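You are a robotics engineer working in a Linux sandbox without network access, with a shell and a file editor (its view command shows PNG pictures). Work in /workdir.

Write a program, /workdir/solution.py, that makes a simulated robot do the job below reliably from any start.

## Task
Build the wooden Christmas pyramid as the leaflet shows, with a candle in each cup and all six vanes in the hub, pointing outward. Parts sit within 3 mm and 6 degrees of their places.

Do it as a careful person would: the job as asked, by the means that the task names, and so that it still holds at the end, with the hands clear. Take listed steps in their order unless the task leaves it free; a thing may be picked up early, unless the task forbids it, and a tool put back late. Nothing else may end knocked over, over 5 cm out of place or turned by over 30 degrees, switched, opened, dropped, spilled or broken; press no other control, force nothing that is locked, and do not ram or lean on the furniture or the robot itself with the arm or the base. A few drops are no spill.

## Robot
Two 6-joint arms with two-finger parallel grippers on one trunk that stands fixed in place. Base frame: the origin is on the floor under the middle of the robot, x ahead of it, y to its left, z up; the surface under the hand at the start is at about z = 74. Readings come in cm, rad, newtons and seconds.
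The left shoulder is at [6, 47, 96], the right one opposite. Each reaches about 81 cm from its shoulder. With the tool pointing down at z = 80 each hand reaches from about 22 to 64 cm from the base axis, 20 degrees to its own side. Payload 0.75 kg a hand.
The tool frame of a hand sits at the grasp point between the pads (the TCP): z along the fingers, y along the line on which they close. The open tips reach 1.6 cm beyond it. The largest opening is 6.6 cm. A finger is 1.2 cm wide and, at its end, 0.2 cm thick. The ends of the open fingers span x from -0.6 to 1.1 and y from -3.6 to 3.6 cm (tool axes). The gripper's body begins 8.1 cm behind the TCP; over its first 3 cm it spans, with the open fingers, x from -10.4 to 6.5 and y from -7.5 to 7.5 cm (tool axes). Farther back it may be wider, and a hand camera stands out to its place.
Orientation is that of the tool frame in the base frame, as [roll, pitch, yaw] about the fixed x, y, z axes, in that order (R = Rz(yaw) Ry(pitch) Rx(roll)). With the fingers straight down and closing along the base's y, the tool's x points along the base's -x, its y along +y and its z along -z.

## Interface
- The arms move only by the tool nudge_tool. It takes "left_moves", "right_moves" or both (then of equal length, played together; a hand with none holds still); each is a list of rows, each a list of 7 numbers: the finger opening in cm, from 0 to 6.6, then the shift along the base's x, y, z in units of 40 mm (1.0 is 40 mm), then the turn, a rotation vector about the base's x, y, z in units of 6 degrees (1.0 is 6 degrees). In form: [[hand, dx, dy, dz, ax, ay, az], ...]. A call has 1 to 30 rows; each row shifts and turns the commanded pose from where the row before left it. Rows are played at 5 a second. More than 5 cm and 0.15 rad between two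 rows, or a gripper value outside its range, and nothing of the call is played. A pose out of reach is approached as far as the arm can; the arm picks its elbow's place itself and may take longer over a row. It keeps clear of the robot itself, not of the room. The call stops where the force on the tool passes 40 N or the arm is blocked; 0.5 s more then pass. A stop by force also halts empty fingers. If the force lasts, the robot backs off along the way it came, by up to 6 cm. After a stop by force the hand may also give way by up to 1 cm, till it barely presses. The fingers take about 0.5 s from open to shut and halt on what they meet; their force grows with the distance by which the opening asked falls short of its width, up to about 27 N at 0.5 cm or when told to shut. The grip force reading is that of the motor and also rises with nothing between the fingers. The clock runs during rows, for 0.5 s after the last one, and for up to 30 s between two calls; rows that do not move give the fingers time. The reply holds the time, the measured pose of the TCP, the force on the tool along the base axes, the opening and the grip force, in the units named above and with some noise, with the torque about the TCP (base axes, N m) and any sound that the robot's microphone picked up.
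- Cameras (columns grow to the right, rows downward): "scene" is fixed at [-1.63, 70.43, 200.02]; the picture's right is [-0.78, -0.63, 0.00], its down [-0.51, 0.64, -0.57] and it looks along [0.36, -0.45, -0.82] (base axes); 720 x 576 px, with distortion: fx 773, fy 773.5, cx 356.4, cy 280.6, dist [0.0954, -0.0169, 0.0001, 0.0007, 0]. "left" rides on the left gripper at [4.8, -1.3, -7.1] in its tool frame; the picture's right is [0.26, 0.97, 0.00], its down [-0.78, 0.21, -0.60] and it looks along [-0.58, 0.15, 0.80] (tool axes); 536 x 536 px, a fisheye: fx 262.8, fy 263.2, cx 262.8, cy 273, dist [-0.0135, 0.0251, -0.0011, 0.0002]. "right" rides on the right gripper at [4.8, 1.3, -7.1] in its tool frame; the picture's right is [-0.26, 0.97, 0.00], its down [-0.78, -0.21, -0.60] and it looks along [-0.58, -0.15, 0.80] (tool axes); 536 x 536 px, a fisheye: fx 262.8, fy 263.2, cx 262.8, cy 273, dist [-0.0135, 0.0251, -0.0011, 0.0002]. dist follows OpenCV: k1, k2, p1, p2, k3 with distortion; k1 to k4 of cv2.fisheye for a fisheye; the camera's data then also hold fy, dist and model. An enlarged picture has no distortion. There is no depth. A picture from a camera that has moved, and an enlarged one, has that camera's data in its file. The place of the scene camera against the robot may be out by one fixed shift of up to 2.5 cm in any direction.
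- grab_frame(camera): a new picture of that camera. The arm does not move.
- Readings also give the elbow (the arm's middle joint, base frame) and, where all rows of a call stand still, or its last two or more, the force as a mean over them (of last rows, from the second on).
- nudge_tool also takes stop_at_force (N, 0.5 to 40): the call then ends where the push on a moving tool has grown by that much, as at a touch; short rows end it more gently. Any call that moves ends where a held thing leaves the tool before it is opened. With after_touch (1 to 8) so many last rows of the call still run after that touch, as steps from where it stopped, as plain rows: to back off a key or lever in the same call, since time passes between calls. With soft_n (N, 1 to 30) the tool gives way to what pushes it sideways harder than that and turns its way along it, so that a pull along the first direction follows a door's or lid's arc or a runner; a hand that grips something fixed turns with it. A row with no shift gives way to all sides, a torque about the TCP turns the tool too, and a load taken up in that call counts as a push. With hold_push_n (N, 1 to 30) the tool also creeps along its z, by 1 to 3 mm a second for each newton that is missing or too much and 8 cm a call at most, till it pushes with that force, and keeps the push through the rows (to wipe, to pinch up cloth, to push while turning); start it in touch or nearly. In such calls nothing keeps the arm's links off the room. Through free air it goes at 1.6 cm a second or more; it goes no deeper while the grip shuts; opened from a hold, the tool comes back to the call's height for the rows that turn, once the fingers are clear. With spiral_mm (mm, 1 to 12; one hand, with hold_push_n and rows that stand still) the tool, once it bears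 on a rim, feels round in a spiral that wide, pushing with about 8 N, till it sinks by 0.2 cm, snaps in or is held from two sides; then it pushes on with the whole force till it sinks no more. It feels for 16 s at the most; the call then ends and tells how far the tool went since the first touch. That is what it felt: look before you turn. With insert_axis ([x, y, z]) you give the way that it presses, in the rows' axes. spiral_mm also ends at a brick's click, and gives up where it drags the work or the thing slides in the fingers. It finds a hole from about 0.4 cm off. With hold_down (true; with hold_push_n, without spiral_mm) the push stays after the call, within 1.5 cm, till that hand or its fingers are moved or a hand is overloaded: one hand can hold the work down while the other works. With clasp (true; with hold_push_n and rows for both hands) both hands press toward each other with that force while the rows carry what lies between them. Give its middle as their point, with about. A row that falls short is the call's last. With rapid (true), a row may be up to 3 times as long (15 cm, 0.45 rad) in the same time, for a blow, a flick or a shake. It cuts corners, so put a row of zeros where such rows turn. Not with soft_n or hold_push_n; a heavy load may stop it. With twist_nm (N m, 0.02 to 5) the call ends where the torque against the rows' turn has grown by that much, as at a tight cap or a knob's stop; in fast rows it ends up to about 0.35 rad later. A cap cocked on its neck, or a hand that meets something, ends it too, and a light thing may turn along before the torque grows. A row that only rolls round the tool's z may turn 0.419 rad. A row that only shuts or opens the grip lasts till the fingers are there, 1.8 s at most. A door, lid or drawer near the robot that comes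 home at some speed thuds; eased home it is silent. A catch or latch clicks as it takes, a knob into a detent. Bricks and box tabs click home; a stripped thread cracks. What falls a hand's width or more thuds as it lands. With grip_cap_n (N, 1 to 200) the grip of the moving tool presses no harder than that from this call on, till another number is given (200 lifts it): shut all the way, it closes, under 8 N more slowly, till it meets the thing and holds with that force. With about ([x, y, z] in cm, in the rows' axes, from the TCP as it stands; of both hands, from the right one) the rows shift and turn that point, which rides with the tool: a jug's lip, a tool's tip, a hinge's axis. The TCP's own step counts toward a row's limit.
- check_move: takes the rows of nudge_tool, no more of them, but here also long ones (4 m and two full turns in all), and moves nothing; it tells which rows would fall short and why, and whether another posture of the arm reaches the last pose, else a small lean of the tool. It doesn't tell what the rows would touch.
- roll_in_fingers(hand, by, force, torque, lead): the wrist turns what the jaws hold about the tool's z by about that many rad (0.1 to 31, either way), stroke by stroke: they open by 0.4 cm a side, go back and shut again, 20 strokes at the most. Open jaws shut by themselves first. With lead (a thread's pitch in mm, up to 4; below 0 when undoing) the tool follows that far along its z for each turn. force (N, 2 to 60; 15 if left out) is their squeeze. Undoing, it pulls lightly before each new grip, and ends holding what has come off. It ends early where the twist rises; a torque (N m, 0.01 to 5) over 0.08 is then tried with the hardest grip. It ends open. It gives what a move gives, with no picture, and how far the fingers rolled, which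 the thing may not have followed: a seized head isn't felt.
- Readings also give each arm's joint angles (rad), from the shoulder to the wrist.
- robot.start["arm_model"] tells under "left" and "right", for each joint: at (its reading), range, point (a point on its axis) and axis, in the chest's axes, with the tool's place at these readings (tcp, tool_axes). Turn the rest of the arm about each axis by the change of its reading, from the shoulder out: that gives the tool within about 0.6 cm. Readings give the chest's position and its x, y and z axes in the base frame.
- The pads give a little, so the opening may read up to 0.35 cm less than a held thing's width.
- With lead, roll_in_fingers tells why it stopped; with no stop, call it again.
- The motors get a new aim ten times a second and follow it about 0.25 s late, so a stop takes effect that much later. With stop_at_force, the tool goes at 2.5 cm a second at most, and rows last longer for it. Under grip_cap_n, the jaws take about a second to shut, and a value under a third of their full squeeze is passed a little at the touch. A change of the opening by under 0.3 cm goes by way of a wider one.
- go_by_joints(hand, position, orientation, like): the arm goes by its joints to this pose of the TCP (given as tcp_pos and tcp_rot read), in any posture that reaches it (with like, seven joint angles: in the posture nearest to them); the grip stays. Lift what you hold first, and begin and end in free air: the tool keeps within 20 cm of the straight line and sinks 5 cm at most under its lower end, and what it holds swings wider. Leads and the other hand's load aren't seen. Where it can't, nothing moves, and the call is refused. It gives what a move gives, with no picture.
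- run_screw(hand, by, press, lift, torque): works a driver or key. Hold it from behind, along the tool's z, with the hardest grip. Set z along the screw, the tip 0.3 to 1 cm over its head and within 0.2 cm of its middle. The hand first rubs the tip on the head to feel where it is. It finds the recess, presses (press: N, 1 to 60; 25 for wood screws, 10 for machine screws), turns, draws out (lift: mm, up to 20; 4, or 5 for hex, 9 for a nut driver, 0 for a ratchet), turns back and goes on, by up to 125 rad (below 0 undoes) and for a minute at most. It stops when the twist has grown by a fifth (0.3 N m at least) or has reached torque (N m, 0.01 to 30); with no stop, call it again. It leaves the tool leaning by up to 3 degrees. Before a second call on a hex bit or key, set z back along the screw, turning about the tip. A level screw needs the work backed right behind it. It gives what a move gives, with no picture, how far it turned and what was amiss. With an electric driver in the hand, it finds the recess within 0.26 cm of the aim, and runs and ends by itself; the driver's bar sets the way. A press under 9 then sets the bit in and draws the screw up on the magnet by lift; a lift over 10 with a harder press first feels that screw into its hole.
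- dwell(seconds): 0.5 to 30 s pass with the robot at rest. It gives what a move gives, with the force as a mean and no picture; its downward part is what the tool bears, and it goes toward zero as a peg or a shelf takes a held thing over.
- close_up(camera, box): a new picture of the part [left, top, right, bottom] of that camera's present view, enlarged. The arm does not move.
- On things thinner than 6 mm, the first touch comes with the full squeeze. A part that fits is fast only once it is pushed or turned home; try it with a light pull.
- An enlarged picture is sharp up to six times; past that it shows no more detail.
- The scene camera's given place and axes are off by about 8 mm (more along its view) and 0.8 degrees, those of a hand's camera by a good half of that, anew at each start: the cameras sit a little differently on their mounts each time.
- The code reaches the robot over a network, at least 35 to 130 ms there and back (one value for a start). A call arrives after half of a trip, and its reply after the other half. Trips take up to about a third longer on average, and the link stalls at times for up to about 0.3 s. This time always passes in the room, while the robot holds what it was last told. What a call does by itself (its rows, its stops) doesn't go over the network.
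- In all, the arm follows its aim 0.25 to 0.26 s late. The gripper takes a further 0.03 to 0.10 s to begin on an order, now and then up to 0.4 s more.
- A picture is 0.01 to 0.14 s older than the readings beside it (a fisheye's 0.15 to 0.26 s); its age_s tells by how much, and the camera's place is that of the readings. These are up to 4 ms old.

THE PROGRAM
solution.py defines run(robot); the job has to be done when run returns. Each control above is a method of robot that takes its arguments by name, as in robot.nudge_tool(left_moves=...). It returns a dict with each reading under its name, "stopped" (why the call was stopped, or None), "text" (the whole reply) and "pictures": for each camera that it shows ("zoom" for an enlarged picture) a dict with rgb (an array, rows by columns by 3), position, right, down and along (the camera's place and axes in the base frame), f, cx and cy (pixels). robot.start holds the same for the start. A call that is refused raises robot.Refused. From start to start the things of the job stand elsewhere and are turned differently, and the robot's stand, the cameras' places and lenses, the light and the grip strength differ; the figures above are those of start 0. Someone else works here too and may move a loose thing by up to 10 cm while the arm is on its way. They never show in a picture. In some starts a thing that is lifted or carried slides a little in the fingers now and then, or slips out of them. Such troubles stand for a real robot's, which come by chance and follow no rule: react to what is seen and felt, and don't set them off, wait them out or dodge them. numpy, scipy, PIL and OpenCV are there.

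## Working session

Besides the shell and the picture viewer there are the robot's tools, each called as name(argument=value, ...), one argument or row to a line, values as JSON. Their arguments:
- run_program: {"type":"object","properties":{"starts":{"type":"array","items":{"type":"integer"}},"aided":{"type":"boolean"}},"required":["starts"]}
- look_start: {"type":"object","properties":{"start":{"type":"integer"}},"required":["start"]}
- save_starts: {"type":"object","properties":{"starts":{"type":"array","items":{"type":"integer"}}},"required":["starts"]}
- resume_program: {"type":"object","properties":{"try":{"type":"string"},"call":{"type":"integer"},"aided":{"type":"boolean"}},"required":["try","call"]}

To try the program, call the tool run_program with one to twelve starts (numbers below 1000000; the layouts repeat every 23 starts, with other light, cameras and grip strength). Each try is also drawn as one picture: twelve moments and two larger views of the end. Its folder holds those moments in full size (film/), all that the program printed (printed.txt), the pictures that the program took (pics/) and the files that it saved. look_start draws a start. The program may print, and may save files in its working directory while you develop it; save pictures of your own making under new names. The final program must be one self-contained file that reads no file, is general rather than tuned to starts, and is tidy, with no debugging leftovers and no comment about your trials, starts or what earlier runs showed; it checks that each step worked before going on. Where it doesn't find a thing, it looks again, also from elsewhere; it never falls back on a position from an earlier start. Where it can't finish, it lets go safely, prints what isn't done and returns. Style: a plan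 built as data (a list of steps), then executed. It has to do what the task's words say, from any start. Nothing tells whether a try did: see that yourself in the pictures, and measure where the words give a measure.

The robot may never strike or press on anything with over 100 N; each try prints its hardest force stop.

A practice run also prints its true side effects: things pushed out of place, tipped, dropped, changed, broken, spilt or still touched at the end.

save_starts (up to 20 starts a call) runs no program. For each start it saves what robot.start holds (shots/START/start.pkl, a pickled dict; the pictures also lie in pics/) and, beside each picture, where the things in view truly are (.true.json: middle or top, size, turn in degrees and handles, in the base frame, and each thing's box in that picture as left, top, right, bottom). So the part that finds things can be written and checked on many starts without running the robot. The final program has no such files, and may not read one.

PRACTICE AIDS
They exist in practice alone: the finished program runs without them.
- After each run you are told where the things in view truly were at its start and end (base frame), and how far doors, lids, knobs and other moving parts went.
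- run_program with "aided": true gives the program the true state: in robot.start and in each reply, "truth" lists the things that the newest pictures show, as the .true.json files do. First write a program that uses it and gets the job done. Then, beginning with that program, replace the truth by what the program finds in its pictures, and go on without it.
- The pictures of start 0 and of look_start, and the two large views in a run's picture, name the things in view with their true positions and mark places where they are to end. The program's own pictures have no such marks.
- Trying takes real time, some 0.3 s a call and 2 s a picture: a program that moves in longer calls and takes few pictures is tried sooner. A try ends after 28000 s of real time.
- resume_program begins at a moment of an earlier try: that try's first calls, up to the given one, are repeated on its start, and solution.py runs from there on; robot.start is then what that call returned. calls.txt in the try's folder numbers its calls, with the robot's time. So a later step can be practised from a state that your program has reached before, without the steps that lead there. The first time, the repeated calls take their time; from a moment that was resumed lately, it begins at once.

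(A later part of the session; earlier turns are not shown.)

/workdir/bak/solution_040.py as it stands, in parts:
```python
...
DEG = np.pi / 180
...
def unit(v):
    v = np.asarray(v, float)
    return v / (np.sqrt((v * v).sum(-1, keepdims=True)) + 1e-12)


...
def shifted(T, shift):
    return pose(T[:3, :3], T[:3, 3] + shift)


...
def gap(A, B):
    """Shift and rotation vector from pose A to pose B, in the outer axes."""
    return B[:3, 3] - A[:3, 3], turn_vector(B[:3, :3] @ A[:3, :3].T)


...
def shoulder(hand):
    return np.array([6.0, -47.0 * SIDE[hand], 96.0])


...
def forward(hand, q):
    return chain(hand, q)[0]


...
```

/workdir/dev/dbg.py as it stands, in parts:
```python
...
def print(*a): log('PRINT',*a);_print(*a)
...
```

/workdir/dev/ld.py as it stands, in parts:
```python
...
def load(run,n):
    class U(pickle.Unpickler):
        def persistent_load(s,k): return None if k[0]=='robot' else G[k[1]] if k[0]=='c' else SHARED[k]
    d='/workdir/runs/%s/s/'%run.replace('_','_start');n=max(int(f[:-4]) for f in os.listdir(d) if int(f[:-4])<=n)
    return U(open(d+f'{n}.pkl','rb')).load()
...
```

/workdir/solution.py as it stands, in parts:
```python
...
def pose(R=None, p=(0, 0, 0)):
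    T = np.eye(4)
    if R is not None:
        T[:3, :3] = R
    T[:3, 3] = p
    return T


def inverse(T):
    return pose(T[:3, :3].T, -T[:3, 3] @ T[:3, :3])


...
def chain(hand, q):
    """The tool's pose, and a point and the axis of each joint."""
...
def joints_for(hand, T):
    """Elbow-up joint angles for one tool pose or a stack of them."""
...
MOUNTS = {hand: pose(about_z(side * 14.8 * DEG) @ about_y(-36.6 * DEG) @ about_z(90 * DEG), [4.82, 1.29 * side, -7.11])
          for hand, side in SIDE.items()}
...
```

View /workdir/m.png

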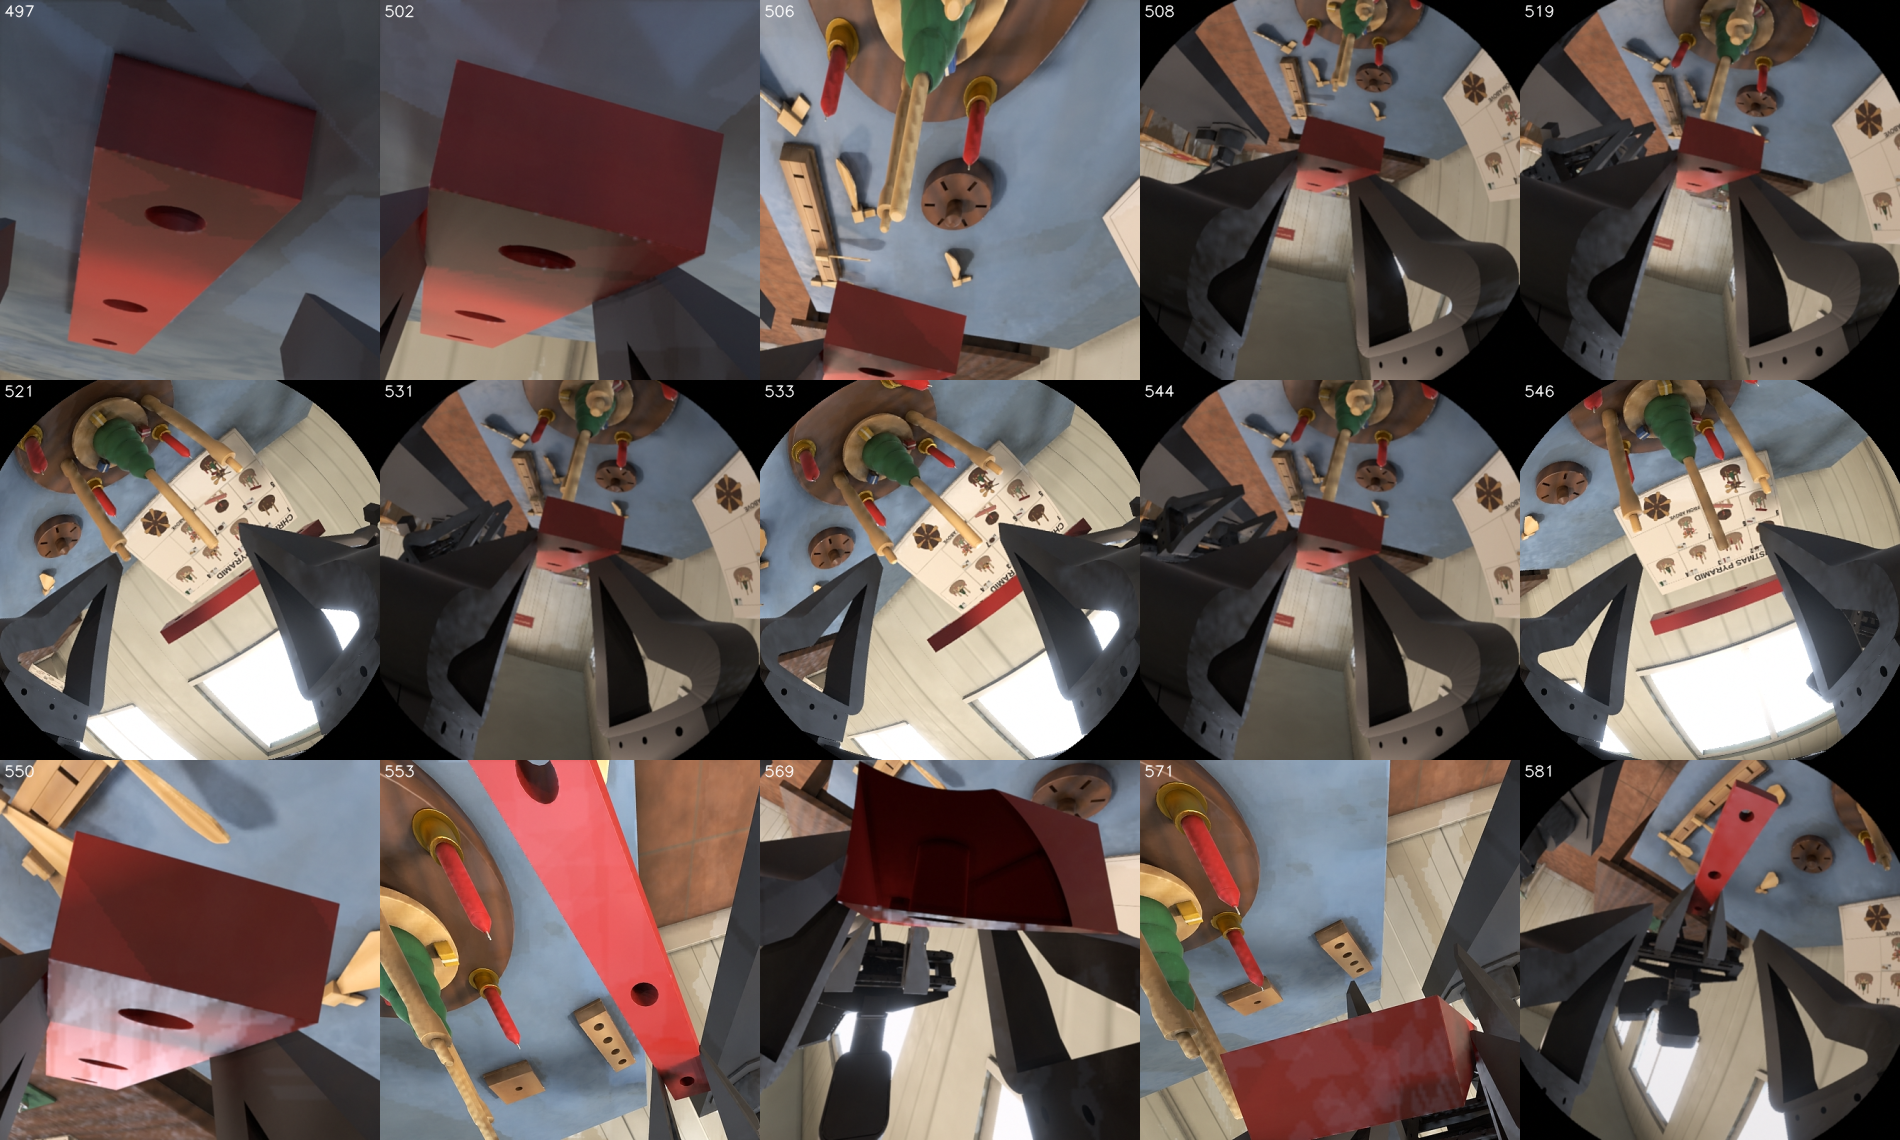

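```bash
cd /workdir && cat runs/041_start329/pics/508_left.json | head -c 900; echo; cat > /tmp/q.py <<'EOF'
import sys,glob,json,os,numpy as np
sys.path.insert(0,'/workdir')
import solution as S
np.set_printoptions(precision=2,suppress=True,linewidth=200)
run,hand,a,b=sys.argv[1],sys.argv[2],int(sys.argv[3]),int(sys.argv[4])
for f in sorted(glob.glob(f'/workdir/runs/{run}/pics/*_{hand}.json'),key=lambda f:int(os.path.basename(f).split('_')[0])):
    n=int(os.path.basename(f).split('_')[0])
    if a<=n<=b:
        d=json.load(open(f))
        C=S.pose(np.c_[d['right'],d['down'],d['along']],d['position'])
        T=C@S.inverse(S.MOUNTS[hand])
        q=S.joints_for(hand,T)
        _,p,_=S.chain(hand,q)
        print(n,'tcp',T[:3,3],'z',T[:3,2],'q',q,'wrist',p[3],'elbow',p[2])
EOF
python3 /tmp/q.py 041_start329 left 440 1100; python3 -c "
import pickle,glob
d=pickle.load(open(glob.glob('/workdir/shots/*/start.pkl')[0],'rb'))
m=d['arm_model']['left']
print(m if len(str(m))<2500 else str(m)[:2500])"
```

```text
{"position": [53.56, 18.66, 110.06], "right": [0.9785, 0.0028, -0.2062], "down": [0.2057, -0.0865, 0.9748], "along": [-0.0151, -0.9962, -0.0853], "f": 262.8, "cx": 262.8, "cy": 273.0, "fy": 263.2, "dist": [-0.0135, 0.0251, -0.0011, 0.0002], "model": "fisheye", "age_s": 0.213}
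449 tcp [ 44.62   3.19 111.6 ] z [ 0.75 -0.17 -0.64] q [ 1.04  0.39  1.08 -0.68  1.09 -2.11] wrist [ 29.72   6.65 124.44] elbow [ 14.59  32.38 121.46]
491 tcp [58.64 24.8  87.7 ] z [ 0.53  0.51 -0.67] q [ 0.66  0.79  1.19 -0.9   1.2   1.86] wrist [ 47.99  14.6  101.17] elbow [ 26.15  31.45 112.96]
508 tcp [ 53.4   10.03 109.09] z [-0.13 -0.75 -0.65] q [ 0.41  0.93  0.2   0.84  1.69 -1.07] wrist [ 56.07  24.98 122.05] elbow [ 31.28  35.88 109.15]
519 tcp [ 53.89   7.49 101.88] z [-0.17 -0.72 -0.68] q [ 0.46  0.98  0.34  0.8   1.59 -1.15] wrist [ 57.38  21.78 115.38] elbow [ 31.3   34.58 107.88]
531 tcp [ 53.9    7.27 102.39] z [-0.17 -0.73 -0.67] q [ 0.46  0.97  0.34  0.81  1.58 -1.15] wrist [ 57.25  21.76 115.71] elbow [ 31.24  34.57 107.98]
544 tcp [ 53.87   7.26 102.44] z [-0.17 -0.73 -0.67] q [ 0.46  0.97  0.35  0.81  1.57 -1.16] wrist [ 57.22  21.77 115.75] elbow [ 31.19  34.59 108.12]
581 tcp [ 37.96 -12.25 108.01] z [ 0.16 -0.66 -0.73] q [1.01 0.86 0.32 0.24 1.25 0.  ] wrist [ 34.86   1.01 122.61] elbow [ 20.12  24.5  111.16]
593 tcp [ 42.91   1.67 100.18] z [-0.3  -0.42 -0.86] q [ 0.71  0.99  0.25  0.55  1.81 -1.44] wrist [ 48.92   9.97 117.32] elbow [ 27.44  28.5  107.56]
598 tcp [ 42.91   1.68 100.23] z [-0.3  -0.42 -0.86] q [ 0.71  0.99  0.25  0.55  1.81 -1.44] wrist [ 48.91   9.98 117.37] elbow [ 27.44  28.5  107.56]
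605 tcp [ 50.46  43.05 122.76] z [ 0.26 -0.05 -0.96] q [0.07 0.51 0.2  0.04 2.16 0.04] wrist [ 45.29  44.11 142.02] elbow [ 25.75  45.55 119.31]
613 tcp [ 52.73  31.16 120.01] z [ 0.3  -0.12 -0.95] q [0.32 0.59 0.2  0.02 2.02 0.24] wrist [ 46.64  33.53 138.87] elbow [ 26.51  40.2  117.64]
618 tcp [68.66 15.29 99.45] z [ 0.63 -0.55 -0.55] q [0.39 0.73 0.98 0.54 0.53 1.87] wrist [ 56.    26.19 110.4 ] elbow [ 28.55  37.61 114.41]
621 tcp [67.29 18.15 91.36] z [ 0.51 -0.66 -0.56] q [ 0.3   0.79  1.14  1.03  0.59 -0.08] wrist [ 57.18  31.27 102.51] elbow [ 30.31  39.53 112.99]
624 tcp [72.22 22.94 96.26] z [ 0.65 -0.59 -0.49] q [0.23 0.79 1.01 0.96 0.55 2.5 ] wrist [ 59.3   34.67 105.98] elbow [ 30.85  41.25 112.87]
627 tcp [65.91  9.66 99.84] z [ 0.63 -0.45 -0.63] q [0.54 0.77 0.83 0.09 0.65 1.95] wrist [ 53.26  18.59 112.45] elbow [ 27.56  34.04 113.4 ]
807 tcp [ 34.17 -15.94 102.86] z [ 0.23 -0.78 -0.59] q [ 1.11  0.66  0.97  0.26  0.6  -1.79] wrist [ 29.62  -0.42 114.57] elbow [ 16.26  26.4  116.14]
828 tcp [ 44.03   3.18 109.87] z [ 0.5  -0.14 -0.85] q [ 0.97  0.56  0.72 -0.34  1.44  0.78] wrist [ 34.04   5.97 126.93] elbow [ 17.83  29.68 118.26]
895 tcp [ 38.83 -13.93 105.27] z [ 0.07 -0.83 -0.56] q [0.95 0.73 0.77 0.61 0.83 0.58] wrist [ 37.43   2.6  116.38] elbow [ 20.14  27.03 114.35]
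920 tcp [ 48.85   9.99 109.77] z [ 0.2  -0.51 -0.84] q [0.61 0.42 0.96 0.32 1.28 2.52] wrist [ 44.82  20.13 126.5 ] elbow [ 20.59  36.9  120.92]
959 tcp [ 50.37  11.36 108.31] z [ 0.34 -0.29 -0.89] q [0.67 0.45 0.93 0.02 1.29 0.04] wrist [ 43.49  17.2  126.13] elbow [ 20.44  35.52 120.4 ]
1002 tcp [ 32.1  -13.64 100.14] z [ 0.34 -0.62 -0.7 ] q [ 1.19  0.61  1.06 -0.14  0.69 -1.92] wrist [ 25.27  -1.17 114.17] elbow [ 14.19  26.54 117.2 ]
1027 tcp [ 47.87   8.28 110.09] z [ 0.29 -0.46 -0.84] q [ 0.68  0.4   0.99  0.19  1.21 -0.4 ] wrist [ 42.16  17.53 126.84] elbow [ 19.3   36.16 121.31]
{'at': [0.7381, 0.25447, 0.0, 1.41459, 0.00227, 1.49435, 0.73478], 'range': [[-3.05433, 3.05433], [-1.81514, 1.22173], [0.0, 0.0], [0.03491, 3.10669], [-3.05433, 3.05433], [-1.8326, 2.19911], [-3.05433, 3.05433]], 'point': [[6.0, 47.0, -4.8], [6.0, 47.0, 0.0], [6.0, 47.0, 0.0], [15.85, 38.04, 27.53], [30.58, 24.65, 25.57], [37.94, 17.95, 24.59], [37.75, 18.09, 14.11]], 'axis': [[0.0, 0.0, -1.0], [0.6729, 0.7398, 0.0], [0.0, 0.0, 0.0], [0.6729, 0.7398, 0.0], [-0.7362, 0.6696, 0.0983], [0.6727, 0.7399, -0.0022], [0.0178, -0.0132, 0.9998]], 'slides': [False, False, False, False, False, False, False], 'tcp': [37.59, 18.21, 4.62], 'tool_axes': [[-0.9999, 0.0021, 0.017], [0.0023, 0.9999, 0.0131], [-0.017, 0.0132, -0.9998]]}
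```

```bash
cd /workdir && cat src/60_cell.py src/78_look.py
```

```text
# ---------------------------------------------------------------- the robot with what it knows of the table

GOOD_FIT = 0.42


class Cell:
    def __init__(self, robot):
        self.robot, self.reply = robot, robot.start
        self.belief, self.table, self.snags = Belief(), None, []
        self.kit = [Thing(self.belief, kind) for kind in KIT]
        self.arms = {hand: Arm(self, hand) for hand in SIDE}

    def call(self, name, **arguments):
        reply = getattr(self.robot, name)(**arguments)
        if "left_tcp_pos" in reply:
            self.reply = reply
            self.recall(reply)
        return reply

    def recall(self, reply):
        for arm in self.arms.values():
            arm.read(reply)

    @property
    def things(self):
        """The things whose places are known."""
        return [thing for thing in self.kit if all(under.found for under in thing.stack)]

    def all(self, kind):
        return [thing for thing in self.things if thing.kind == kind]

    def bodies(self, without=()):
        return [thing.body for thing in self.things if thing not in without]

    def inland(self, points):
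        """How far points lie inside the table's edge."""
        return -(points[..., :2] @ self.table[:, :2].T + self.table[:, 2]).max(-1)

    def picture(self, arm, points=None):
        """The wide view of a hand's camera, or a close-up that takes in the points."""
        self.call("dwell", seconds=0.5)
        if points is None:
            view = View(self.call("grab_frame", camera=arm.hand)["pictures"][arm.hand], arm.balance)
        else:
            pixels = arm.lens.project(unplace(arm.camera.T, points))
            low, high = np.clip([pixels.min(0), pixels.max(0)], 50, arm.lens.size - 50)
            half = np.clip((high - low).max() / 2 + 12, 45, 190)
            middle = np.clip((low + high) / 2, 40 + half, arm.lens.size - 40 - half)
            box = [int(v) for v in (*(middle - half), *(middle + half))]
            view = View(self.call("close_up", camera=arm.hand, box=box)["pictures"]["zoom"], arm.balance)
        view.arm, view.readings = arm, {key: value for key, value in self.reply.items() if key != "pictures"}
        self.situate(view)
        return view

    def situate(self, view):
        """Give the view its camera's place and the parts of the robot that may show in it."""
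        arm = view.arm
        view.T, view.robot = arm.camera.T, finger_bodies(arm.T, arm.width) + arm.partner.bodies

    def measure(self, node, shape, view, blockers, jolts=()):
        """Fit a shape that rides on the node and, if it fits well, correct the estimate.

        Jolts are nodes with the covariance of a sudden shift, which is believed only if it fits clearly better.
        """
        self.situate(view)
        rates = self.belief.rates(node, view.arm.camera)
        ray = unplace(node.T, view.T[:3, 3]) - shape.middle
        before = rates @ self.belief.cov @ rates.T + spread(0.008 + 0.0004 * norm(ray), 0.015 / shape.radius)
        before[:3, :3] += np.outer(ray, ray) * 0.003 ** 2
        found = fit(shape, node.T, before, [view], blockers)
        if found and found.quality < 0.72 and found.seen > 0.25 and jolts:
            wider = before + sum(rates[:, link.slots] @ cov @ rates[:, link.slots].T for link, cov in jolts)
            other = fit(shape, node.T, wider, [view], blockers)
            if other and other.quality > max(found.quality + 0.1, 0.55) and other.seen > 0.25:
                for link, cov in jolts:
                    self.belief.fade(link.slots, 1, cov)
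                found, before = other, wider
        if found and found.quality > GOOD_FIT and found.seen > 0.12:
            self.belief.correct(rates, before, found.cov, found.change)
        return found

    def track(self, thing, view, jolt=0.0):
        """How well the view shows the thing near its place, from 0 to 1; None if it can't tell."""
        jolts = [(under, jolt ** 2 * under.upset()) for under in thing.stack if jolt]
        found = self.measure(thing, thing.shape, view, self.bodies([thing]), jolts)
        return found.quality if found and found.seen > (0.12 if found.quality > GOOD_FIT else 0.3) else None

    def scan(self, view):
        """Track everything in a wide view; give the things in whose places it shows the bare table."""
        gone, mask = [], view.uncovered(view.robot)
        for thing in self.things:
            mark, skin = self.track(thing, view), thing.shape.skin
            if mark is not None and mark < GOOD_FIT and not thing.grip and not thing.seat:
                blue, seen = view.votes(place(thing.T, skin[:, :3] - 0.12 * skin[:, 3:6]), BLUE, mask)
                if blue.sum() > 0.3 * seen.sum() + 5:
                    gone.append(thing)
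        return gone


# ---------------------------------------------------------------- looking at the work

class Lost(Setback):
    """A thing is not where it was."""

    def __init__(self, thing):
        super().__init__(f"the {thing.kind} is not where it was")
        self.thing = thing


class Proud(Setback):
    """A part is in its seat, but not all the way."""

    def __init__(self, thing):
        super().__init__(f"the {thing.kind} is not fully home")
        self.thing = thing


SIGHT = unit([0, -0.35, 1])


def viewpoints(arm, points, others=(), keep_off=(), distance=(15, 30), rise=0.4):
    """Tool poses from which the camera sees the points, across the other lines of sight; best first."""
    middle, mount, space = points.mean(0), arm.camera.local, Space(arm)
    space.obstacles += list(keep_off)
    turns = Rotation.from_quat(RANDOM.normal(size=(6000, 4))).as_matrix()
    rays, distances = turns @ mount[:3, :3] @ SIGHT, RANDOM.uniform(*distance, len(turns))
    eyes, tools = middle - rays * distances[:, None], np.tile(np.eye(4), (len(turns), 1, 1))
    tools[:, :3, :3], tools[:, :3, 3] = turns, eyes - turns @ mount[:3, 3]
    costs = strain(arm.hand, tools) + distances / 15 + 3 * (rays[:, 2] + rise) ** 2 + 9 * (rays[:, 2] > -0.1)
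    for eye in others:
        costs += 3 * (rays @ unit(middle - eye)) ** 2
    found = []
    for k in np.argsort(costs)[:150]:
        if costs[k] < (sorted(found)[2][0] if len(found) > 2 else 12) and space.room(tools[k], WIDE, limit=4) > 3.5:
            found.append((costs[k] + 6 * concealed(space.obstacles, eyes[k], points).mean(), k))
    return [tools[k] for _, k in sorted(found)[:3]]


def go_and_watch(arm, points, **options):
    """Take an empty hand to where it sees the points; tell whether there is such a place."""
    arm.opening = WIDE
    goal = next((T for T in viewpoints(arm, points, **options) if find_route(arm, T)), None)
    if goal is not None:
        travel(arm, goal)
    return goal is not None


def sight(arms, things, points=None, jolt=1.0):
    """Close-ups by these hands that bring the things' places up to date; one that is plainly gone is lost."""
    points = place(things[0].T, things[0].shape.corners) if points is None else points
    riders = [vane for vane in arms[0].cell.all("vane") if vane.seat and vane.parent in things and vane not in things]
    for thing in dict.fromkeys(under for thing in riders + things for under in thing.stack):
        thing.slacken()
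    marks = {thing: [] for thing in things}
    for arm in arms:
        view = arm.cell.picture(arm, points)
        for rider in riders:
            arm.cell.track(rider, view)
        for thing in things:
            marks[thing].append(arm.cell.track(thing, view, jolt))
    for thing in things:
        told = [mark for mark in marks[thing] if mark is not None]
        if told and max(told) < GOOD_FIT:
            raise Lost(thing)


def glance(arm):
    """A wide look at whether anything has been moved."""
    gone = arm.cell.scan(arm.cell.picture(arm))
    if gone:
        raise Lost(gone[0])


def look_for(cell, thing):
    """Look for a thing from where the hands are, then round its last place, then all over the table."""
    spot, views = np.r_[thing.middle[:2], TABLE + 1], []
    free = sorted((arm for arm in cell.arms.values() if not arm.held), key=lambda arm: norm(shoulder(arm.hand) - spot))
    thing.found = False
    if not thing.shape.portable:
        discover(cell, thing, [cell.picture(arm) for arm in cell.arms.values()], spot, 0.65)
    fence = [(other.shape, shifted(other.T, 8 * way)) for other in cell.kit if thing in other.stack for way in ring(6)]
    for _ in range(0 if thing.found else 4):
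        park(free[0].partner)
        if go_and_watch(free[0], spot + 7 * ring(8), others=[view.T[:3, 3] for view in views], keep_off=fence,
                        distance=(24, 42), rise=0.85):
            views.append(cell.picture(free[0]))
    if views:
        take_stock(cell, views, spot)
    if not thing.found:
        take_stock(cell, views + [view for arm in free for view in overview(arm, 1)])
    if not thing.found:
        raise Setback(f"the {thing.kind} is nowhere to be seen")
    if thing.seat:
        confirm_seat(cell, thing)


def confirm_seat(cell, thing):
    """Check that a part sits right; if it doesn't seem to, judge it afresh from two more sides."""
    if thing.seat.holds(thing):
        return
    points, eyes = place(thing.T, thing.shape.corners), []
    thing.loosen([0.05, 0.05, 0.2], 0.04, thing.T)
    for arm in cell.arms.values():
        park(arm.partner)
        if not arm.held and go_and_watch(arm, points, others=eyes):
            sight([arm], thing.stack[:2], np.vstack([points, thing.parent.middle]))
            eyes.append(arm.camera.T[:3, 3])
    if not thing.seat.holds(thing, 1.2, 15):
        thing.seat = None
        raise Setback(f"the {thing.kind} is not in its seat")
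    if not thing.seat.holds(thing) and thing.nudges < 2:
        raise Proud(thing)


def inspect(cell):
    """Look over the parts that nothing locks in place, from both sides."""
    groups = [cell.all("base") + cell.all("candle") + cell.all("hub"), cell.all("hub") + cell.all("vane")]
    for arm in cell.arms.values():
        park(arm.partner)
        if go_and_watch(arm, np.array([thing.middle for thing in sum(groups, [])]), distance=(30, 40), rise=0.6):
            for group in groups:
                sight([arm], group, np.vstack([place(thing.T, thing.shape.corners) for thing in group]))
    for group in groups:
        for thing in group[1:]:
            confirm_seat(cell, thing)
```

```bash
cd /workdir && cat > solution.py <<'EOF'
def run(robot):
    r = robot.start
    print(r["left_joint angles"], r["left_tcp_pos"], r["left_tcp_rot"], r["left_force"], r["stopped"])
    print(r["text"][:900])
    import numpy as np
    q = list(r["left_joint angles"])
    pos = np.array(r["left_tcp_pos"]) + [-2.0, 1.0, 3.0]
    like = list(q); like[3] = 0.6; like[1] -= 0.25
    for p in (list(r["left_tcp_pos"]),):
        try:
            r = robot.go_by_joints(hand="left", position=[float(v) for v in p], orientation=[float(v) for v in r["left_tcp_rot"]], like=[float(v) for v in like])
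            print(r["left_joint angles"], r["left_tcp_pos"], r["stopped"]); print(r["text"][:700])
        except robot.Refused as e:
            print("refused", e)
EOF
cat src/45_belief.py src/32_steps.py; grep -n "def strain" -A14 src/*.py
```

```text
# ---------------------------------------------------------------- one estimate of arms, cameras and things

def adjoint(T):
    R = T[:3, :3]
    return np.block([[R, np.cross(T[:3, 3], R.T).T], [0 * R, R]])


def spread(shift, spin, R=np.eye(3)):
    """A pose covariance from deviations along and about the outer axes, in the axes R."""
    axes = np.kron(np.eye(2), R)
    return axes.T @ np.diag(np.r_[np.ones(3) * shift, np.ones(3) * spin] ** 2) @ axes


class Belief:
    """A Kalman filter over a tree of nodes, each of which rides on its parent."""

    def __init__(self):
        self.nodes, self.cov = [], np.zeros((0, 0))

    def add(self, node, cov):
        node.slots = slice(len(self.cov), len(self.cov) + len(cov))
        self.cov = block_diag(self.cov, cov)
        self.nodes.append(node)

    def rates(self, node, other=None):
        """How each error moves the node against the other one, in the node's axes."""
        rates = np.zeros((6, len(self.cov)))
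        for link, sign in ((node, 1), (other, -1)):
            while link is not None:
                rates[:, link.slots] += sign * link.rates()
                link = link.parent
        return adjoint(inverse(node.T)) @ rates

    def fade(self, slots, keep, cov):
        self.cov[slots] *= keep
        self.cov[:, slots] *= keep
        self.cov[slots, slots] += cov

    def correct(self, rates, before, after, change):
        gain = np.linalg.solve(before, rates @ self.cov).T
        self.cov -= gain @ (before - after) @ gain.T
        self.cov = (self.cov + self.cov.T) / 2
        step = gain @ change
        for node in self.nodes:
            node.correct(step[node.slots])


class Frame:
    def __init__(self, belief, parent, local, cov):
        self.belief, self.parent, self.local = belief, parent, local
        belief.add(self, cov)

    @property
    def T(self):
        return self.local if self.parent is None else self.parent.T @ self.local

    def rates(self):
        return adjoint(self.T)

    def correct(self, step):
        self.local = self.local @ twist(step)

    def doubt(self, shift, spin, about):
        """The covariance of shifts along and turns about the axes of another pose."""
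        between = adjoint(inverse(self.T) @ about)
        return between @ spread(shift, spin) @ between.T

    def loosen(self, shift, spin, about):
        self.belief.fade(self.slots, 1, self.doubt(shift, spin, about))

    def put(self, parent, T, shift, spin, about):
        """Forget the old place: the frame now rides on the parent, at about T."""
        self.parent, self.local = parent, T if parent is None else inverse(parent.T) @ T
        self.belief.fade(self.slots, 0, self.doubt(shift, spin, about))


class Thing(Frame):
    def __init__(self, belief, kind):
        super().__init__(belief, None, np.eye(4), np.eye(6))
        self.kind, self.shape = kind, SHAPES[kind]
        self.found, self.handled, self.failures, self.nudges = False, False, [], 0
        self.origin = self.seat = self.grip = None

    @property
    def stack(self):
        """The thing and those on which it rides."""
        return [self] + (self.parent.stack if isinstance(self.parent, Thing) else [])

    @property
    def body(self):
        return self.shape, self.T

    @property
    def middle(self):
        return place(self.T, self.shape.middle)

    def slacken(self):
        """Allow for what the thing may have crept since it was last seen."""
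        if self.grip:
            self.loosen(0.01, 0.004, self.parent.T @ pose(p=PINCH))
        elif self.parent:
            self.loosen(self.shape.play[0] + 0.002, self.shape.play, self.T)
        else:
            self.loosen([0.05, 0.05, 0], 0.003 * Z, pose(p=self.middle))

    def upset(self):
        """The covariance of the sudden shifts that the thing may suffer."""
        if self.grip:
            return self.doubt([0.4, 0.1, 0.4], [0.05, 0.15, 0.05], self.parent.T @ pose(p=PINCH))
        if self.parent:
            return self.doubt([0.02, 0.02, 0.3], 4 * self.shape.play, self.T)
        return self.doubt([0.5, 0.5, 0.05], [0.01, 0.01, 0.15], pose(p=self.middle))

    def lay(self, T, doubt):
        """The thing is loose, at about T; unless it leans on something, the table settles its height and tilt."""
        shape, flat, self.seat = self.shape, on_table(self.shape, T), None
        spin, middle = min(2 * doubt / shape.radius, 0.15), pose(p=place(T, shape.middle))
        if not shape.portable or abs(headroom([(shape, T)])) < 0.25 and angle(flat[:3, 2], T[:3, 2]) < 0.06:
            self.put(None, flat, [doubt, doubt, 0.01], [shape.rocking, shape.rocking, spin], middle)
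        else:
            self.put(None, T, doubt, spin, middle)


# ---------------------------------------------------------------- fitting a shape's edges to pictures

Fit = namedtuple("Fit", "T change cov quality seen")


def edges_in_view(shape, T, view, blockers):
    eye = unplace(T, view.T[:3, 3])
    points, along, side, colour, rim = shape.outline(eye)
    C = inverse(view.T) @ T
    pixels, normals, scale = view.frames(place(C, points), along @ C[:3, :3].T, side @ C[:3, :3].T)
    probes = points + 0.03 * side + 0.06 * unit(eye - points)
    keep = ~shape.hides(eye, probes, -0.015)
    whole = keep.sum()
    keep &= view.holds(pixels)
    blockers = blockers + [body for body in view.robot if body[0] is not shape]
    keep[keep] = ~concealed(blockers, view.T[:3, 3], place(T, (probes + np.outer(colour == HOLE, 0.2 * Z))[keep]))
    if shape.plain:
        rim[rim & keep] = ~shape.hides(eye, 3 * probes[rim & keep] - 2 * eye + 0.3 * side[rim & keep], 0)
    rates = scale[:, None] * np.c_[side, np.cross(points, side)]
    share = keep.sum() / np.clip(whole, 1, 200)
    return [v[keep] for v in (pixels, normals, colour.astype(int), rim, scale, rates)], share


def settle_on_edges(rates, offsets, weights, noise, stiffness, so_far, steps, widths):
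    """Pull each trial step onto the edges with a narrowing tolerance and keep the best one."""
    trust = min(1.0, 60 / len(rates))
    products = (rates[:, :, None] * rates[:, None]).reshape(-1, 36)
    for width in widths:
        variance = noise ** 2 + width ** 2
        misses = (offsets - (steps @ rates.T)[..., None]).astype(np.float32)
        votes = weights * np.exp(-np.minimum(misses ** 2 / (2 * variance[:, None]).astype(np.float32), 30))
        support = votes.sum(-1)
        pull = trust / (support + 0.1) / variance
        normal = stiffness + ((support * pull) @ products).reshape(-1, 6, 6)
        worth = trust * np.log1p(support / 0.1).sum(1) - 0.5 * ((steps + so_far) @ stiffness * (steps + so_far)).sum(1)
        force = ((votes * offsets).sum(-1) * pull) @ rates - stiffness @ so_far
        steps = np.linalg.solve(normal, force[..., None])[..., 0]
    best = worth.argmax()
    return steps[best], np.linalg.inv(normal[best]), support[best]


def fit(shape, start, cov, views, blockers):
    """The pose near start that lays the shape's edges on those in the views; None if too little shows."""
    T, change, doubt, stiffness = start, np.zeros(6), cov, np.linalg.inv(cov)
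    for stage in range(5):
        parts, seen, widest = [], 0, 0
        for view in views:
            (pixels, normals, colour, rim, scale, rates), share = edges_in_view(shape, T, view, blockers)
            if len(pixels) >= 8:
                reach = int(min(3 * np.sqrt(np.percentile((rates @ doubt * rates).sum(1), 90)) + 4, 48))
                parts.append((rates, *view.edges_near(pixels, normals, colour, rim, reach), scale, rim))
                seen, widest = max(seen, share), max(widest, reach)
        if not parts:
            return None
        rates, offsets, weights, scale, rim = map(np.concatenate, zip(*parts))
        steps = np.zeros((1, 6))
        if stage < 2 and widest > 7:
            steps = np.vstack([steps, 1.2 * RANDOM.multivariate_normal(np.zeros(6), doubt, widest, method="eigh")])
        widths = np.r_[np.geomspace(widest / 5, 0.7, 7), 0.5]
        step, after, support = settle_on_edges(rates, offsets, weights, np.hypot(0.6, 0.015 * scale), stiffness,
                                               change, steps, widths)
        T = T @ twist(step)
        change = np.r_[gap(np.eye(4), inverse(start) @ T)]
        doubt = 2 * after + 0.02 * np.outer(step, step) + (0.04 * cov if stage == 0 else 0)
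        if np.abs(rates @ step).max() < 2.5:
            break
    return Fit(T, change, after, np.average(np.minimum(support / 0.25, 1), weights=0.3 + 0.7 * rim), seen)


# ---------------------------------------------------------------- the leaflet's steps

Step = namedtuple("Step", "name part host places mouths")
CUP_SEATS = [pose(p=cup + CUP_FLOOR * Z) for cup in CUPS]
PLAN = [
    *[Step(f"candle {k + 1} in a cup", "candle", "base", CUP_SEATS, [CUP_RIM - CUP_FLOOR]) for k in range(4)],
    Step("spindle in the bearing", "spindle", "base", [pose(p=CUP_FLOOR * Z)], [14.6, CUP_RIM - CUP_FLOOR]),
    Step("fir over the spindle", "fir", "base", [pose(p=(CUP_FLOOR + CAROUSEL_TOP) * Z)],
         [SPINDLE_LENGTH - CAROUSEL_TOP]),
    Step("crossbar on the posts", "crossbar", "base", [pose(p=POST_SHOULDER * Z)],
         [CUP_FLOOR + SPINDLE_LENGTH - POST_SHOULDER, POST_TOP - POST_SHOULDER]),
    Step("hub on the spindle", "hub", "base", [pose(p=(CUP_FLOOR + SPINDLE_LENGTH - HUB_BORE) * Z)], [HUB_BORE]),
    *[Step(f"vane {k + 1} in the hub", "vane", "hub", SLOTS, [TAB]) for k in range(6)],
]


class Seat(namedtuple("Seat", "host local mouths spin", defaults=[0.0])):
    """A part's place on its host, once that is turned by spin.

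    The mouths are the heights above it at which the part, on its way down, enters something or goes over it.
    """

    @property
    def T(self):
        return self.host.T @ pose(about_z(self.spin)) @ self.local

    def holds(self, thing, height=0.28, degrees=6.0):
        """Whether the thing is in this seat, and neither higher nor more tilted than that."""
        there = inverse(self.T) @ thing.T
        spin = 0 if thing.shape.round else min(angle(there[:3, 0], T[:3, 0]) for T in SYMMETRIES[thing.kind])
        engaged = norm(there[:2, 3]) < 0.8 and spin < 15 * DEG
        return engaged and -0.8 < there[2, 3] < height and angle(there[:3, 2], Z) < degrees * DEG


def free_seats(cell, step):
    taken = [thing.seat.local for thing in cell.all(step.part) if thing.seat]
    return [Seat(host, local, step.mouths) for host in cell.all(step.host) for local in step.places
            if not any(local is T for T in taken)]


src/74_grips.py:69:def strain(hand, T, least=0.04):
src/74_grips.py-70-    """How awkward tool poses are for the arm; infinite where it can't take them."""
src/74_grips.py-71-    q = joints_for(hand, T)
src/74_grips.py-72-    spare = slack(q)
src/74_grips.py-73-    cost = 3 * ramp(spare, 0.35, 0.04) ** 2 + 0.1 * q[..., 3] ** 2 + 0.02 * q[..., 5] ** 2
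src/74_grips.py-74-    return np.where(spare > least, cost, np.inf)
src/74_grips.py-75-
src/74_grips.py-76-
--
src/76_transfer.py:51:    def strains(self, action, places):
src/76_transfer.py-52-        """For each hold, place and symmetry: the worst strain at the grip, behind it and above it."""
src/76_transfer.py-53-        rows, lift = [], self.lifts[action]
src/76_transfer.py-54-        for arm, grip in self.holds:
src/76_transfer.py-55-            tools = self.tools(action, grip, places)
src/76_transfer.py-56-            poses = [tools, tools @ pose(p=-STANDOFF * Z)] + ([pose(p=lift * Z) @ tools] if lift else [])
src/76_transfer.py-57-            rows.append(strain(arm.hand, np.array(poses)).max(0))
src/76_transfer.py-58-        return np.array(rows, np.float32)
src/76_transfer.py-59-
src/76_transfer.py-60-    def add_stopovers(self):
src/76_transfer.py-61-        """Free places on the table and in the air where the grip can be changed."""
src/76_transfer.py-62-        cell, thing, shape = self.cell, self.thing, self.thing.shape
src/76_transfer.py-63-        few, rest = len(self.turns) > 2, shape.rests[0]
src/76_transfer.py-64-        radius = norm((place(rest, shape.corners) - place(rest, shape.middle))[:, :2], axis=1).max()
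src/76_transfer.py-65-        rest = shifted(rest, -place(rest, shape.middle) * [1, 1, 0])
```

resume_program(
  try="041_start329",
  call=470,
)

```text
start 329: the program ran to its end; ended at 700 s after 1 calls; force stops 0; side effects: pyr bridge is still touched; picture: runs/042_start329/film.png
truly, at the start (base frame, cm): pyramid base middle [55.8, 2.8, 83.0], turned -89.0 degrees; small red candle middle [33.7, 35.2, 78.1], turned -78.0 degrees; small red candle middle [34.5, 31.3, 78.1], turned -78.0 degrees; small red candle middle [35.4, 27.4, 78.1], turned -78.0 degrees; small red candle middle [36.3, 23.5, 78.1], turned -78.0 degrees; carousel spindle middle [49.2, 41.8, 83.9], turned 141.0 degrees; turned fir middle [32.1, 9.8, 78.0], turned -159.0 degrees; red crossbar middle [65.3, 31.5, 74.6], turned -134.0 degrees; fan hub middle [58.2, -18.2, 76.6], turned -53.0 degrees; fan vane middle [35.0, -7.7, 75.0], turned 133.0 degrees; fan vane middle [44.4, -19.7, 75.0], turned 97.0 degrees; fan vane middle [43.0, -49.1, 75.0], turned -2.0 degrees; fan vane middle [41.2, -31.5, 76.6], turned 0.0 degrees; fan vane middle [62.8, -33.8, 75.0], turned 109.0 degrees; fan vane middle [37.5, -43.3, 76.0], turned 0.0 degrees; candle block middle [35.0, 29.4, 75.0], turned -78.0 degrees
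truly, at the end (base frame, cm): pyramid base middle [52.3, 1.9, 83.0], turned -102.0 degrees; small red candle middle [57.4, -5.8, 79.8], turned -136.0 degrees; small red candle middle [47.3, 9.6, 79.8], turned -58.0 degrees; small red candle middle [60.1, 6.9, 79.8], turned -72.0 degrees; small red candle middle [44.6, -3.2, 79.8], turned 106.0 degrees; carousel spindle middle [52.4, 1.8, 86.1], turned 32.0 degrees; turned fir middle [52.4, 1.8, 82.6], turned -34.0 degrees; red crossbar middle [52.8, 2.0, 97.9], turned 77.0 degrees; fan hub middle [58.2, -18.2, 76.6], turned -53.0 degrees; fan vane middle [35.0, -7.7, 75.0], turned 133.0 degrees; fan vane middle [44.4, -19.7, 75.0], turned 97.0 degrees; fan vane middle [43.0, -49.1, 75.0], turned -2.0 degrees; fan vane middle [41.2, -31.5, 76.6], turned 0.0 degrees; fan vane middle [62.8, -33.8, 75.0], turned 109.0 degrees; fan vane middle [37.5, -43.3, 76.0], turned 0.0 degrees; spindle block middle [52.0, 32.0, 75.0], turned -90.0 degrees
[0.454, 1.147, 0.0, 0.033, 0.82, 1.674, -1.063] [54.23, 7.24, 101.11] [-3.061, 0.839, 1.447] [3.8, -0.9, 3.6] None
t: 699.0
left_tcp_pos: [54.23, 7.24, 101.11]
left_tcp_rot: [-3.061, 0.839, 1.447]
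left_force: [3.8, -0.9, 3.6]
left_mean force: [3.72, -1.54, 3.05]
left_moment: [0.02, 0.1, -0.01]
left_gripper_width: 2.48
left_gripper_force: 32.9
left_joint angles: [0.454, 1.147, 0.0, 0.033, 0.82, 1.674, -1.063]
left_elbow: [32.93, 33.71, 102.94]
right_tcp_pos: [44.81, 0.76, 96.4]
right_tcp_rot: [2.48, 0.815, 2.501]
right_force: [-0.7, -0.2, 2.4]
right_mean force: [-0.83, -0.29, 1.76]
right_moment: [-0.06, 0.01, -0.02]
right_gripper_width: 6.6
right_gripper_force: 0.2
right_joint angles: [1.108, 0.599, 0.0, 1.319, -1.105, 0.855, 2.072]
right_elbow: [15.77, -27.58, 117.42]
left joints allow a turn about the tool's z of: [1.571, -4.363]
chest position: [0.02, 0.01, 96.01]
chest axes: [[1.0, 0.0, 0.0], [0.0, 1.0, 0.0], [0.0, 0.0, 1.0]]
[0.454, 1.164, 0.0, 0.031, 0.817, 1.677, -1.063] [54.29, 7.29, 100.01] None
t: 700.3
left_tcp_pos: [54.29, 7.29, 100.01]
left_tcp_rot: [-3.037, 0.831, 1.462]
left_force: [3.6, -3.0, 2.9]
left_moment: [-0.07, -0.02, -0.03]
left_gripper_width: 2.48
left_gripper_force: 32.7
left_joint angles: [0.454, 1.164, 0.0, 0.031, 0.817, 1.677, -1.063]
left_elbow: [32.91, 34.03, 102.39]
right_tcp_pos: [44.82, 0.75, 96.37]
right_tcp_rot: [2.48, 0.815, 2.501]
right_force: [-0.2, -0.5, 1.5]
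right_moment: [-0.03, 0.03, 0.0]
right_gripper_width: 6.6
right_gripper_force: 0.0
right_joint angles: [1.108, 0.599, 0.0, 1.319, -1.105, 0.855, 2.072]
right_elbow: [15.77, -27.58, 117.42]
chest position: [0.02, 0.01, 96.01]
chest axes: [[1.0, 0.0, 0.0], [0.0, 1.0, 0.0], [0.0, 0.0, 1.0]]
```

```bash
cd /workdir && cp bak/solution_040.py solution.py && cat >> solution.py <<'EOF'


def run(robot):
    r = robot.start
    hand = "left"
    q = np.delete(r["left_joint angles"], 2)
    print(q, forward(hand, q)[:3, 3], r["left_tcp_pos"])
    q2 = q + (0.6 - q[2]) * np.array([0, -0.5, 1, 0, 0, 0])
    T = forward(hand, q)
    T2 = shifted(T, chain(hand, q2)[1][3] - chain(hand, q)[1][3] + 1.0 * Z)
    q2 = joints_for(hand, T2)
    print(q2, T2[:3, 3])
    r = robot.go_by_joints(hand=hand, position=T2[:3, 3].tolist(), orientation=Rotation.from_matrix(T2[:3, :3]).as_euler("xyz").tolist(), like=np.insert(q2, 2, 0).tolist())
    print(r["t"], r["left_joint angles"], r["left_tcp_pos"], r["left_tcp_rot"], r["stopped"])
    r = robot.nudge_tool(left_moves=[[0, 0, 0, 0, 0, 0, 0]] * 3)
    print(r["t"], r["left_joint angles"], r["left_tcp_pos"], r["left_tcp_rot"], r["stopped"])
    r = robot.nudge_tool(left_moves=[[0, -0.2, 0.1, 0.1, 0, 0, 0]] * 5)
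    print(r["t"], r["left_joint angles"], r["left_tcp_pos"], r["left_tcp_rot"], r["stopped"])
EOF
python3 -c "import solution"
```

```text
(no output)
```

resume_program(
  try="041_start329",
  call=470,
)

```text
start 329: the program ran to its end; ended at 703 s after 3 calls; force stops 0; side effects: pyr bridge is still touched; picture: runs/043_start329/film.png
truly, at the start (base frame, cm): pyramid base middle [55.8, 2.8, 83.0], turned -89.0 degrees; small red candle middle [33.7, 35.2, 78.1], turned -78.0 degrees; small red candle middle [34.5, 31.3, 78.1], turned -78.0 degrees; small red candle middle [35.4, 27.4, 78.1], turned -78.0 degrees; small red candle middle [36.3, 23.5, 78.1], turned -78.0 degrees; carousel spindle middle [49.2, 41.8, 83.9], turned 141.0 degrees; turned fir middle [32.1, 9.8, 78.0], turned -159.0 degrees; red crossbar middle [65.3, 31.5, 74.6], turned -134.0 degrees; fan hub middle [58.2, -18.2, 76.6], turned -53.0 degrees; fan vane middle [35.0, -7.7, 75.0], turned 133.0 degrees; fan vane middle [44.4, -19.7, 75.0], turned 97.0 degrees; fan vane middle [43.0, -49.1, 75.0], turned -2.0 degrees; fan vane middle [41.2, -31.5, 76.6], turned 0.0 degrees; fan vane middle [62.8, -33.8, 75.0], turned 109.0 degrees; fan vane middle [37.5, -43.3, 76.0], turned 0.0 degrees; candle block middle [35.0, 29.4, 75.0], turned -78.0 degrees
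truly, at the end (base frame, cm): pyramid base middle [52.3, 1.9, 83.0], turned -102.0 degrees; small red candle middle [57.4, -5.8, 79.8], turned -136.0 degrees; small red candle middle [47.3, 9.6, 79.8], turned -58.0 degrees; small red candle middle [60.1, 6.9, 79.8], turned -72.0 degrees; small red candle middle [44.6, -3.2, 79.8], turned 106.0 degrees; carousel spindle middle [52.4, 1.8, 86.1], turned 32.0 degrees; turned fir middle [52.4, 1.8, 82.6], turned -34.0 degrees; red crossbar middle [51.2, 2.9, 98.2], turned 74.0 degrees; fan hub middle [58.2, -18.2, 76.6], turned -53.0 degrees; fan vane middle [35.0, -7.7, 75.0], turned 133.0 degrees; fan vane middle [44.4, -19.7, 75.0], turned 97.0 degrees; fan vane middle [43.0, -49.1, 75.0], turned -2.0 degrees; fan vane middle [41.2, -31.5, 76.6], turned 0.0 degrees; fan vane middle [62.8, -33.8, 75.0], turned 109.0 degrees; fan vane middle [37.5, -43.3, 76.0], turned 0.0 degrees; spindle block middle [52.0, 32.0, 75.0], turned -90.0 degrees
[ 0.454  1.147  0.033  0.82   1.674 -1.063] [ 54.26522593   7.28633076 101.02134306] [54.23, 7.24, 101.11]
[ 0.454       0.87496893  0.5445979   0.8162899   1.50981954 -1.23769792] [ 53.33770532   7.73895897 101.86475549]
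700.1 [0.454, 1.15, 0.0, 0.031, 0.82, 1.709, -1.051] [53.69, 7.61, 100.7] [-3.016, 0.82, 1.464] None
701.3 [0.454, 1.15, 0.0, 0.031, 0.82, 1.709, -1.051] [53.69, 7.61, 100.69] [-3.016, 0.82, 1.464] None
703.1 [0.456, 1.148, 0.0, 0.031, 0.822, 1.754, -1.038] [52.93, 8.04, 100.48] [-2.965, 0.797, 1.478] None
```

```bash
cd /workdir && cp bak/solution_040.py solution.py && cat >> solution.py <<'EOF'


def run(robot):
    hand = "left"
    S = {"r": robot.start}
    def Q(): return np.delete(S["r"]["left_joint angles"], 2)
    def show(tag):
        r = S["r"]; print(tag, r["t"], r["left_joint angles"], r["left_tcp_pos"], r["stopped"], [l for l in r["text"].splitlines() if "reach" in l or "short" in l])
    def joints(q2, tag):
        T2 = forward(hand, q2)
        try:
            S["r"] = robot.go_by_joints(hand=hand, position=T2[:3, 3].tolist(), orientation=Rotation.from_matrix(T2[:3, :3]).as_euler("xyz").tolist(), like=np.insert(q2, 2, 0).tolist())
            show(tag)
        except robot.Refused as e: print(tag, "refused", e)
    def rows(qs, tag):
        Ts = [forward(hand, q) for q in qs]
        out = []
        for a, b in zip(Ts, Ts[1:]):
            s, w = gap(a, b); out.append([float(v) for v in (0, *s / 4, *w / (6 * DEG))])
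        S["r"] = robot.nudge_tool(left_moves=out); show(tag)
    def push(d, n, tag):
        p = chain(hand, Q())[1]; u = unit(p[3] - p[0]) * d / n / 4
        S["r"] = robot.nudge_tool(left_moves=[[0, *map(float, u), 0, 0, 0]] * n); show(tag)
    rows(np.linspace(Q(), Q() + [0, -0.35, 0, 0, 0, 0], 12), "raise")
    fold = np.array([0, -0.5, 1, 0, -0.3, 0])
    joints(Q() + (1.0 - Q()[2]) * fold, "joints 1.0")
    for k in range(3):
        reach = norm(chain(hand, Q())[1][3] - shoulder(hand))
        push(60.6 - reach + 1 + k, 6, "stretch")
        push(-3 - k, 6, "back")
        if Q()[2] < 0.2:
            joints(Q() + (0.7 + 0.1 * k - Q()[2]) * fold, "joints")
EOF
python3 -c "import solution"
```

```text
(no output)
```

resume_program(
  try="041_start329",
  call=470,
)

```text
start 329: the program ran to its end; ended at 717 s after 11 calls; force stops 0; side effects: pyr bridge is still touched; picture: runs/044_start329/film.png
truly, at the start (base frame, cm): pyramid base middle [55.8, 2.8, 83.0], turned -89.0 degrees; small red candle middle [33.7, 35.2, 78.1], turned -78.0 degrees; small red candle middle [34.5, 31.3, 78.1], turned -78.0 degrees; small red candle middle [35.4, 27.4, 78.1], turned -78.0 degrees; small red candle middle [36.3, 23.5, 78.1], turned -78.0 degrees; carousel spindle middle [49.2, 41.8, 83.9], turned 141.0 degrees; turned fir middle [32.1, 9.8, 78.0], turned -159.0 degrees; red crossbar middle [65.3, 31.5, 74.6], turned -134.0 degrees; fan hub middle [58.2, -18.2, 76.6], turned -53.0 degrees; fan vane middle [35.0, -7.7, 75.0], turned 133.0 degrees; fan vane middle [44.4, -19.7, 75.0], turned 97.0 degrees; fan vane middle [43.0, -49.1, 75.0], turned -2.0 degrees; fan vane middle [41.2, -31.5, 76.6], turned 0.0 degrees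; fan vane middle [62.8, -33.8, 75.0], turned 109.0 degrees; fan vane middle [37.5, -43.3, 76.0], turned 0.0 degrees; candle block middle [35.0, 29.4, 75.0], turned -78.0 degrees
truly, at the end (base frame, cm): pyramid base middle [52.3, 1.9, 83.0], turned -102.0 degrees; small red candle middle [57.4, -5.8, 79.8], turned -136.0 degrees; small red candle middle [47.3, 9.6, 79.8], turned -58.0 degrees; small red candle middle [60.1, 6.9, 79.8], turned -72.0 degrees; small red candle middle [44.6, -3.2, 79.8], turned 106.0 degrees; carousel spindle middle [52.4, 1.8, 86.1], turned 32.0 degrees; turned fir middle [52.4, 1.8, 82.6], turned -34.0 degrees; red crossbar middle [42.7, 6.4, 111.1], turned 95.0 degrees; fan hub middle [58.2, -18.2, 76.6], turned -53.0 degrees; fan vane middle [35.0, -7.7, 75.0], turned 133.0 degrees; fan vane middle [44.4, -19.7, 75.0], turned 97.0 degrees; fan vane middle [43.0, -49.1, 75.0], turned -2.0 degrees; fan vane middle [41.2, -31.5, 76.6], turned 0.0 degrees; fan vane middle [62.8, -33.8, 75.0], turned 109.0 degrees; fan vane middle [37.5, -43.3, 76.0], turned 0.0 degrees; vane block middle [37.0, -29.0, 75.3], turned -90.0 degrees
raise 701.8 [0.457, 0.831, 0.0, 0.037, 0.81, 1.663, -1.073] [50.33, 9.11, 119.53] None []
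joints 1.0 702.8 [0.459, 0.84, 0.0, 0.033, 0.803, 1.819, -0.791] [48.46, 10.53, 117.42] None []
stretch 704.5 [0.459, 0.845, 0.0, 0.033, 0.803, 1.836, -0.745] [48.31, 10.65, 116.97] None []
back 706.3 [0.459, 0.846, 0.0, 0.031, 0.803, 1.836, -0.745] [48.3, 10.64, 116.96] None []
joints 707.6 [0.459, 0.86, 0.0, 0.031, 0.84, 1.918, -0.503] [46.92, 11.17, 115.86] None []
stretch 709.4 [0.459, 0.841, 0.0, 0.113, 0.838, 1.84, -0.518] [47.98, 10.27, 115.32] None ['left hand out of reach, approached as far as the arm can: row 6 (row 6: the arm is stretched; short by 0.4 cm and 0.0 rad)']
back 711.1 [0.459, 0.862, 0.0, 0.037, 0.843, 1.922, -0.49] [46.87, 11.16, 115.67] None []
joints 712.2 [0.463, 0.88, 0.0, 0.035, 0.908, 2.012, -0.197] [45.04, 11.63, 114.79] None []
stretch 713.9 [0.463, 0.829, 0.0, 0.164, 0.895, 1.901, -0.237] [46.21, 10.43, 114.85] None ['left hand out of reach, approached as far as the arm can: row 6 (row 6: the arm is stretched; short by 0.4 cm and 0.0 rad)']
back 715.7 [0.463, 0.876, 0.0, 0.037, 0.911, 1.967, -0.18] [45.5, 11.02, 115.32] None []
joints 716.8 [0.475, 0.899, 0.0, 0.037, 0.993, 2.065, 0.143] [43.22, 11.31, 114.51] None []
```

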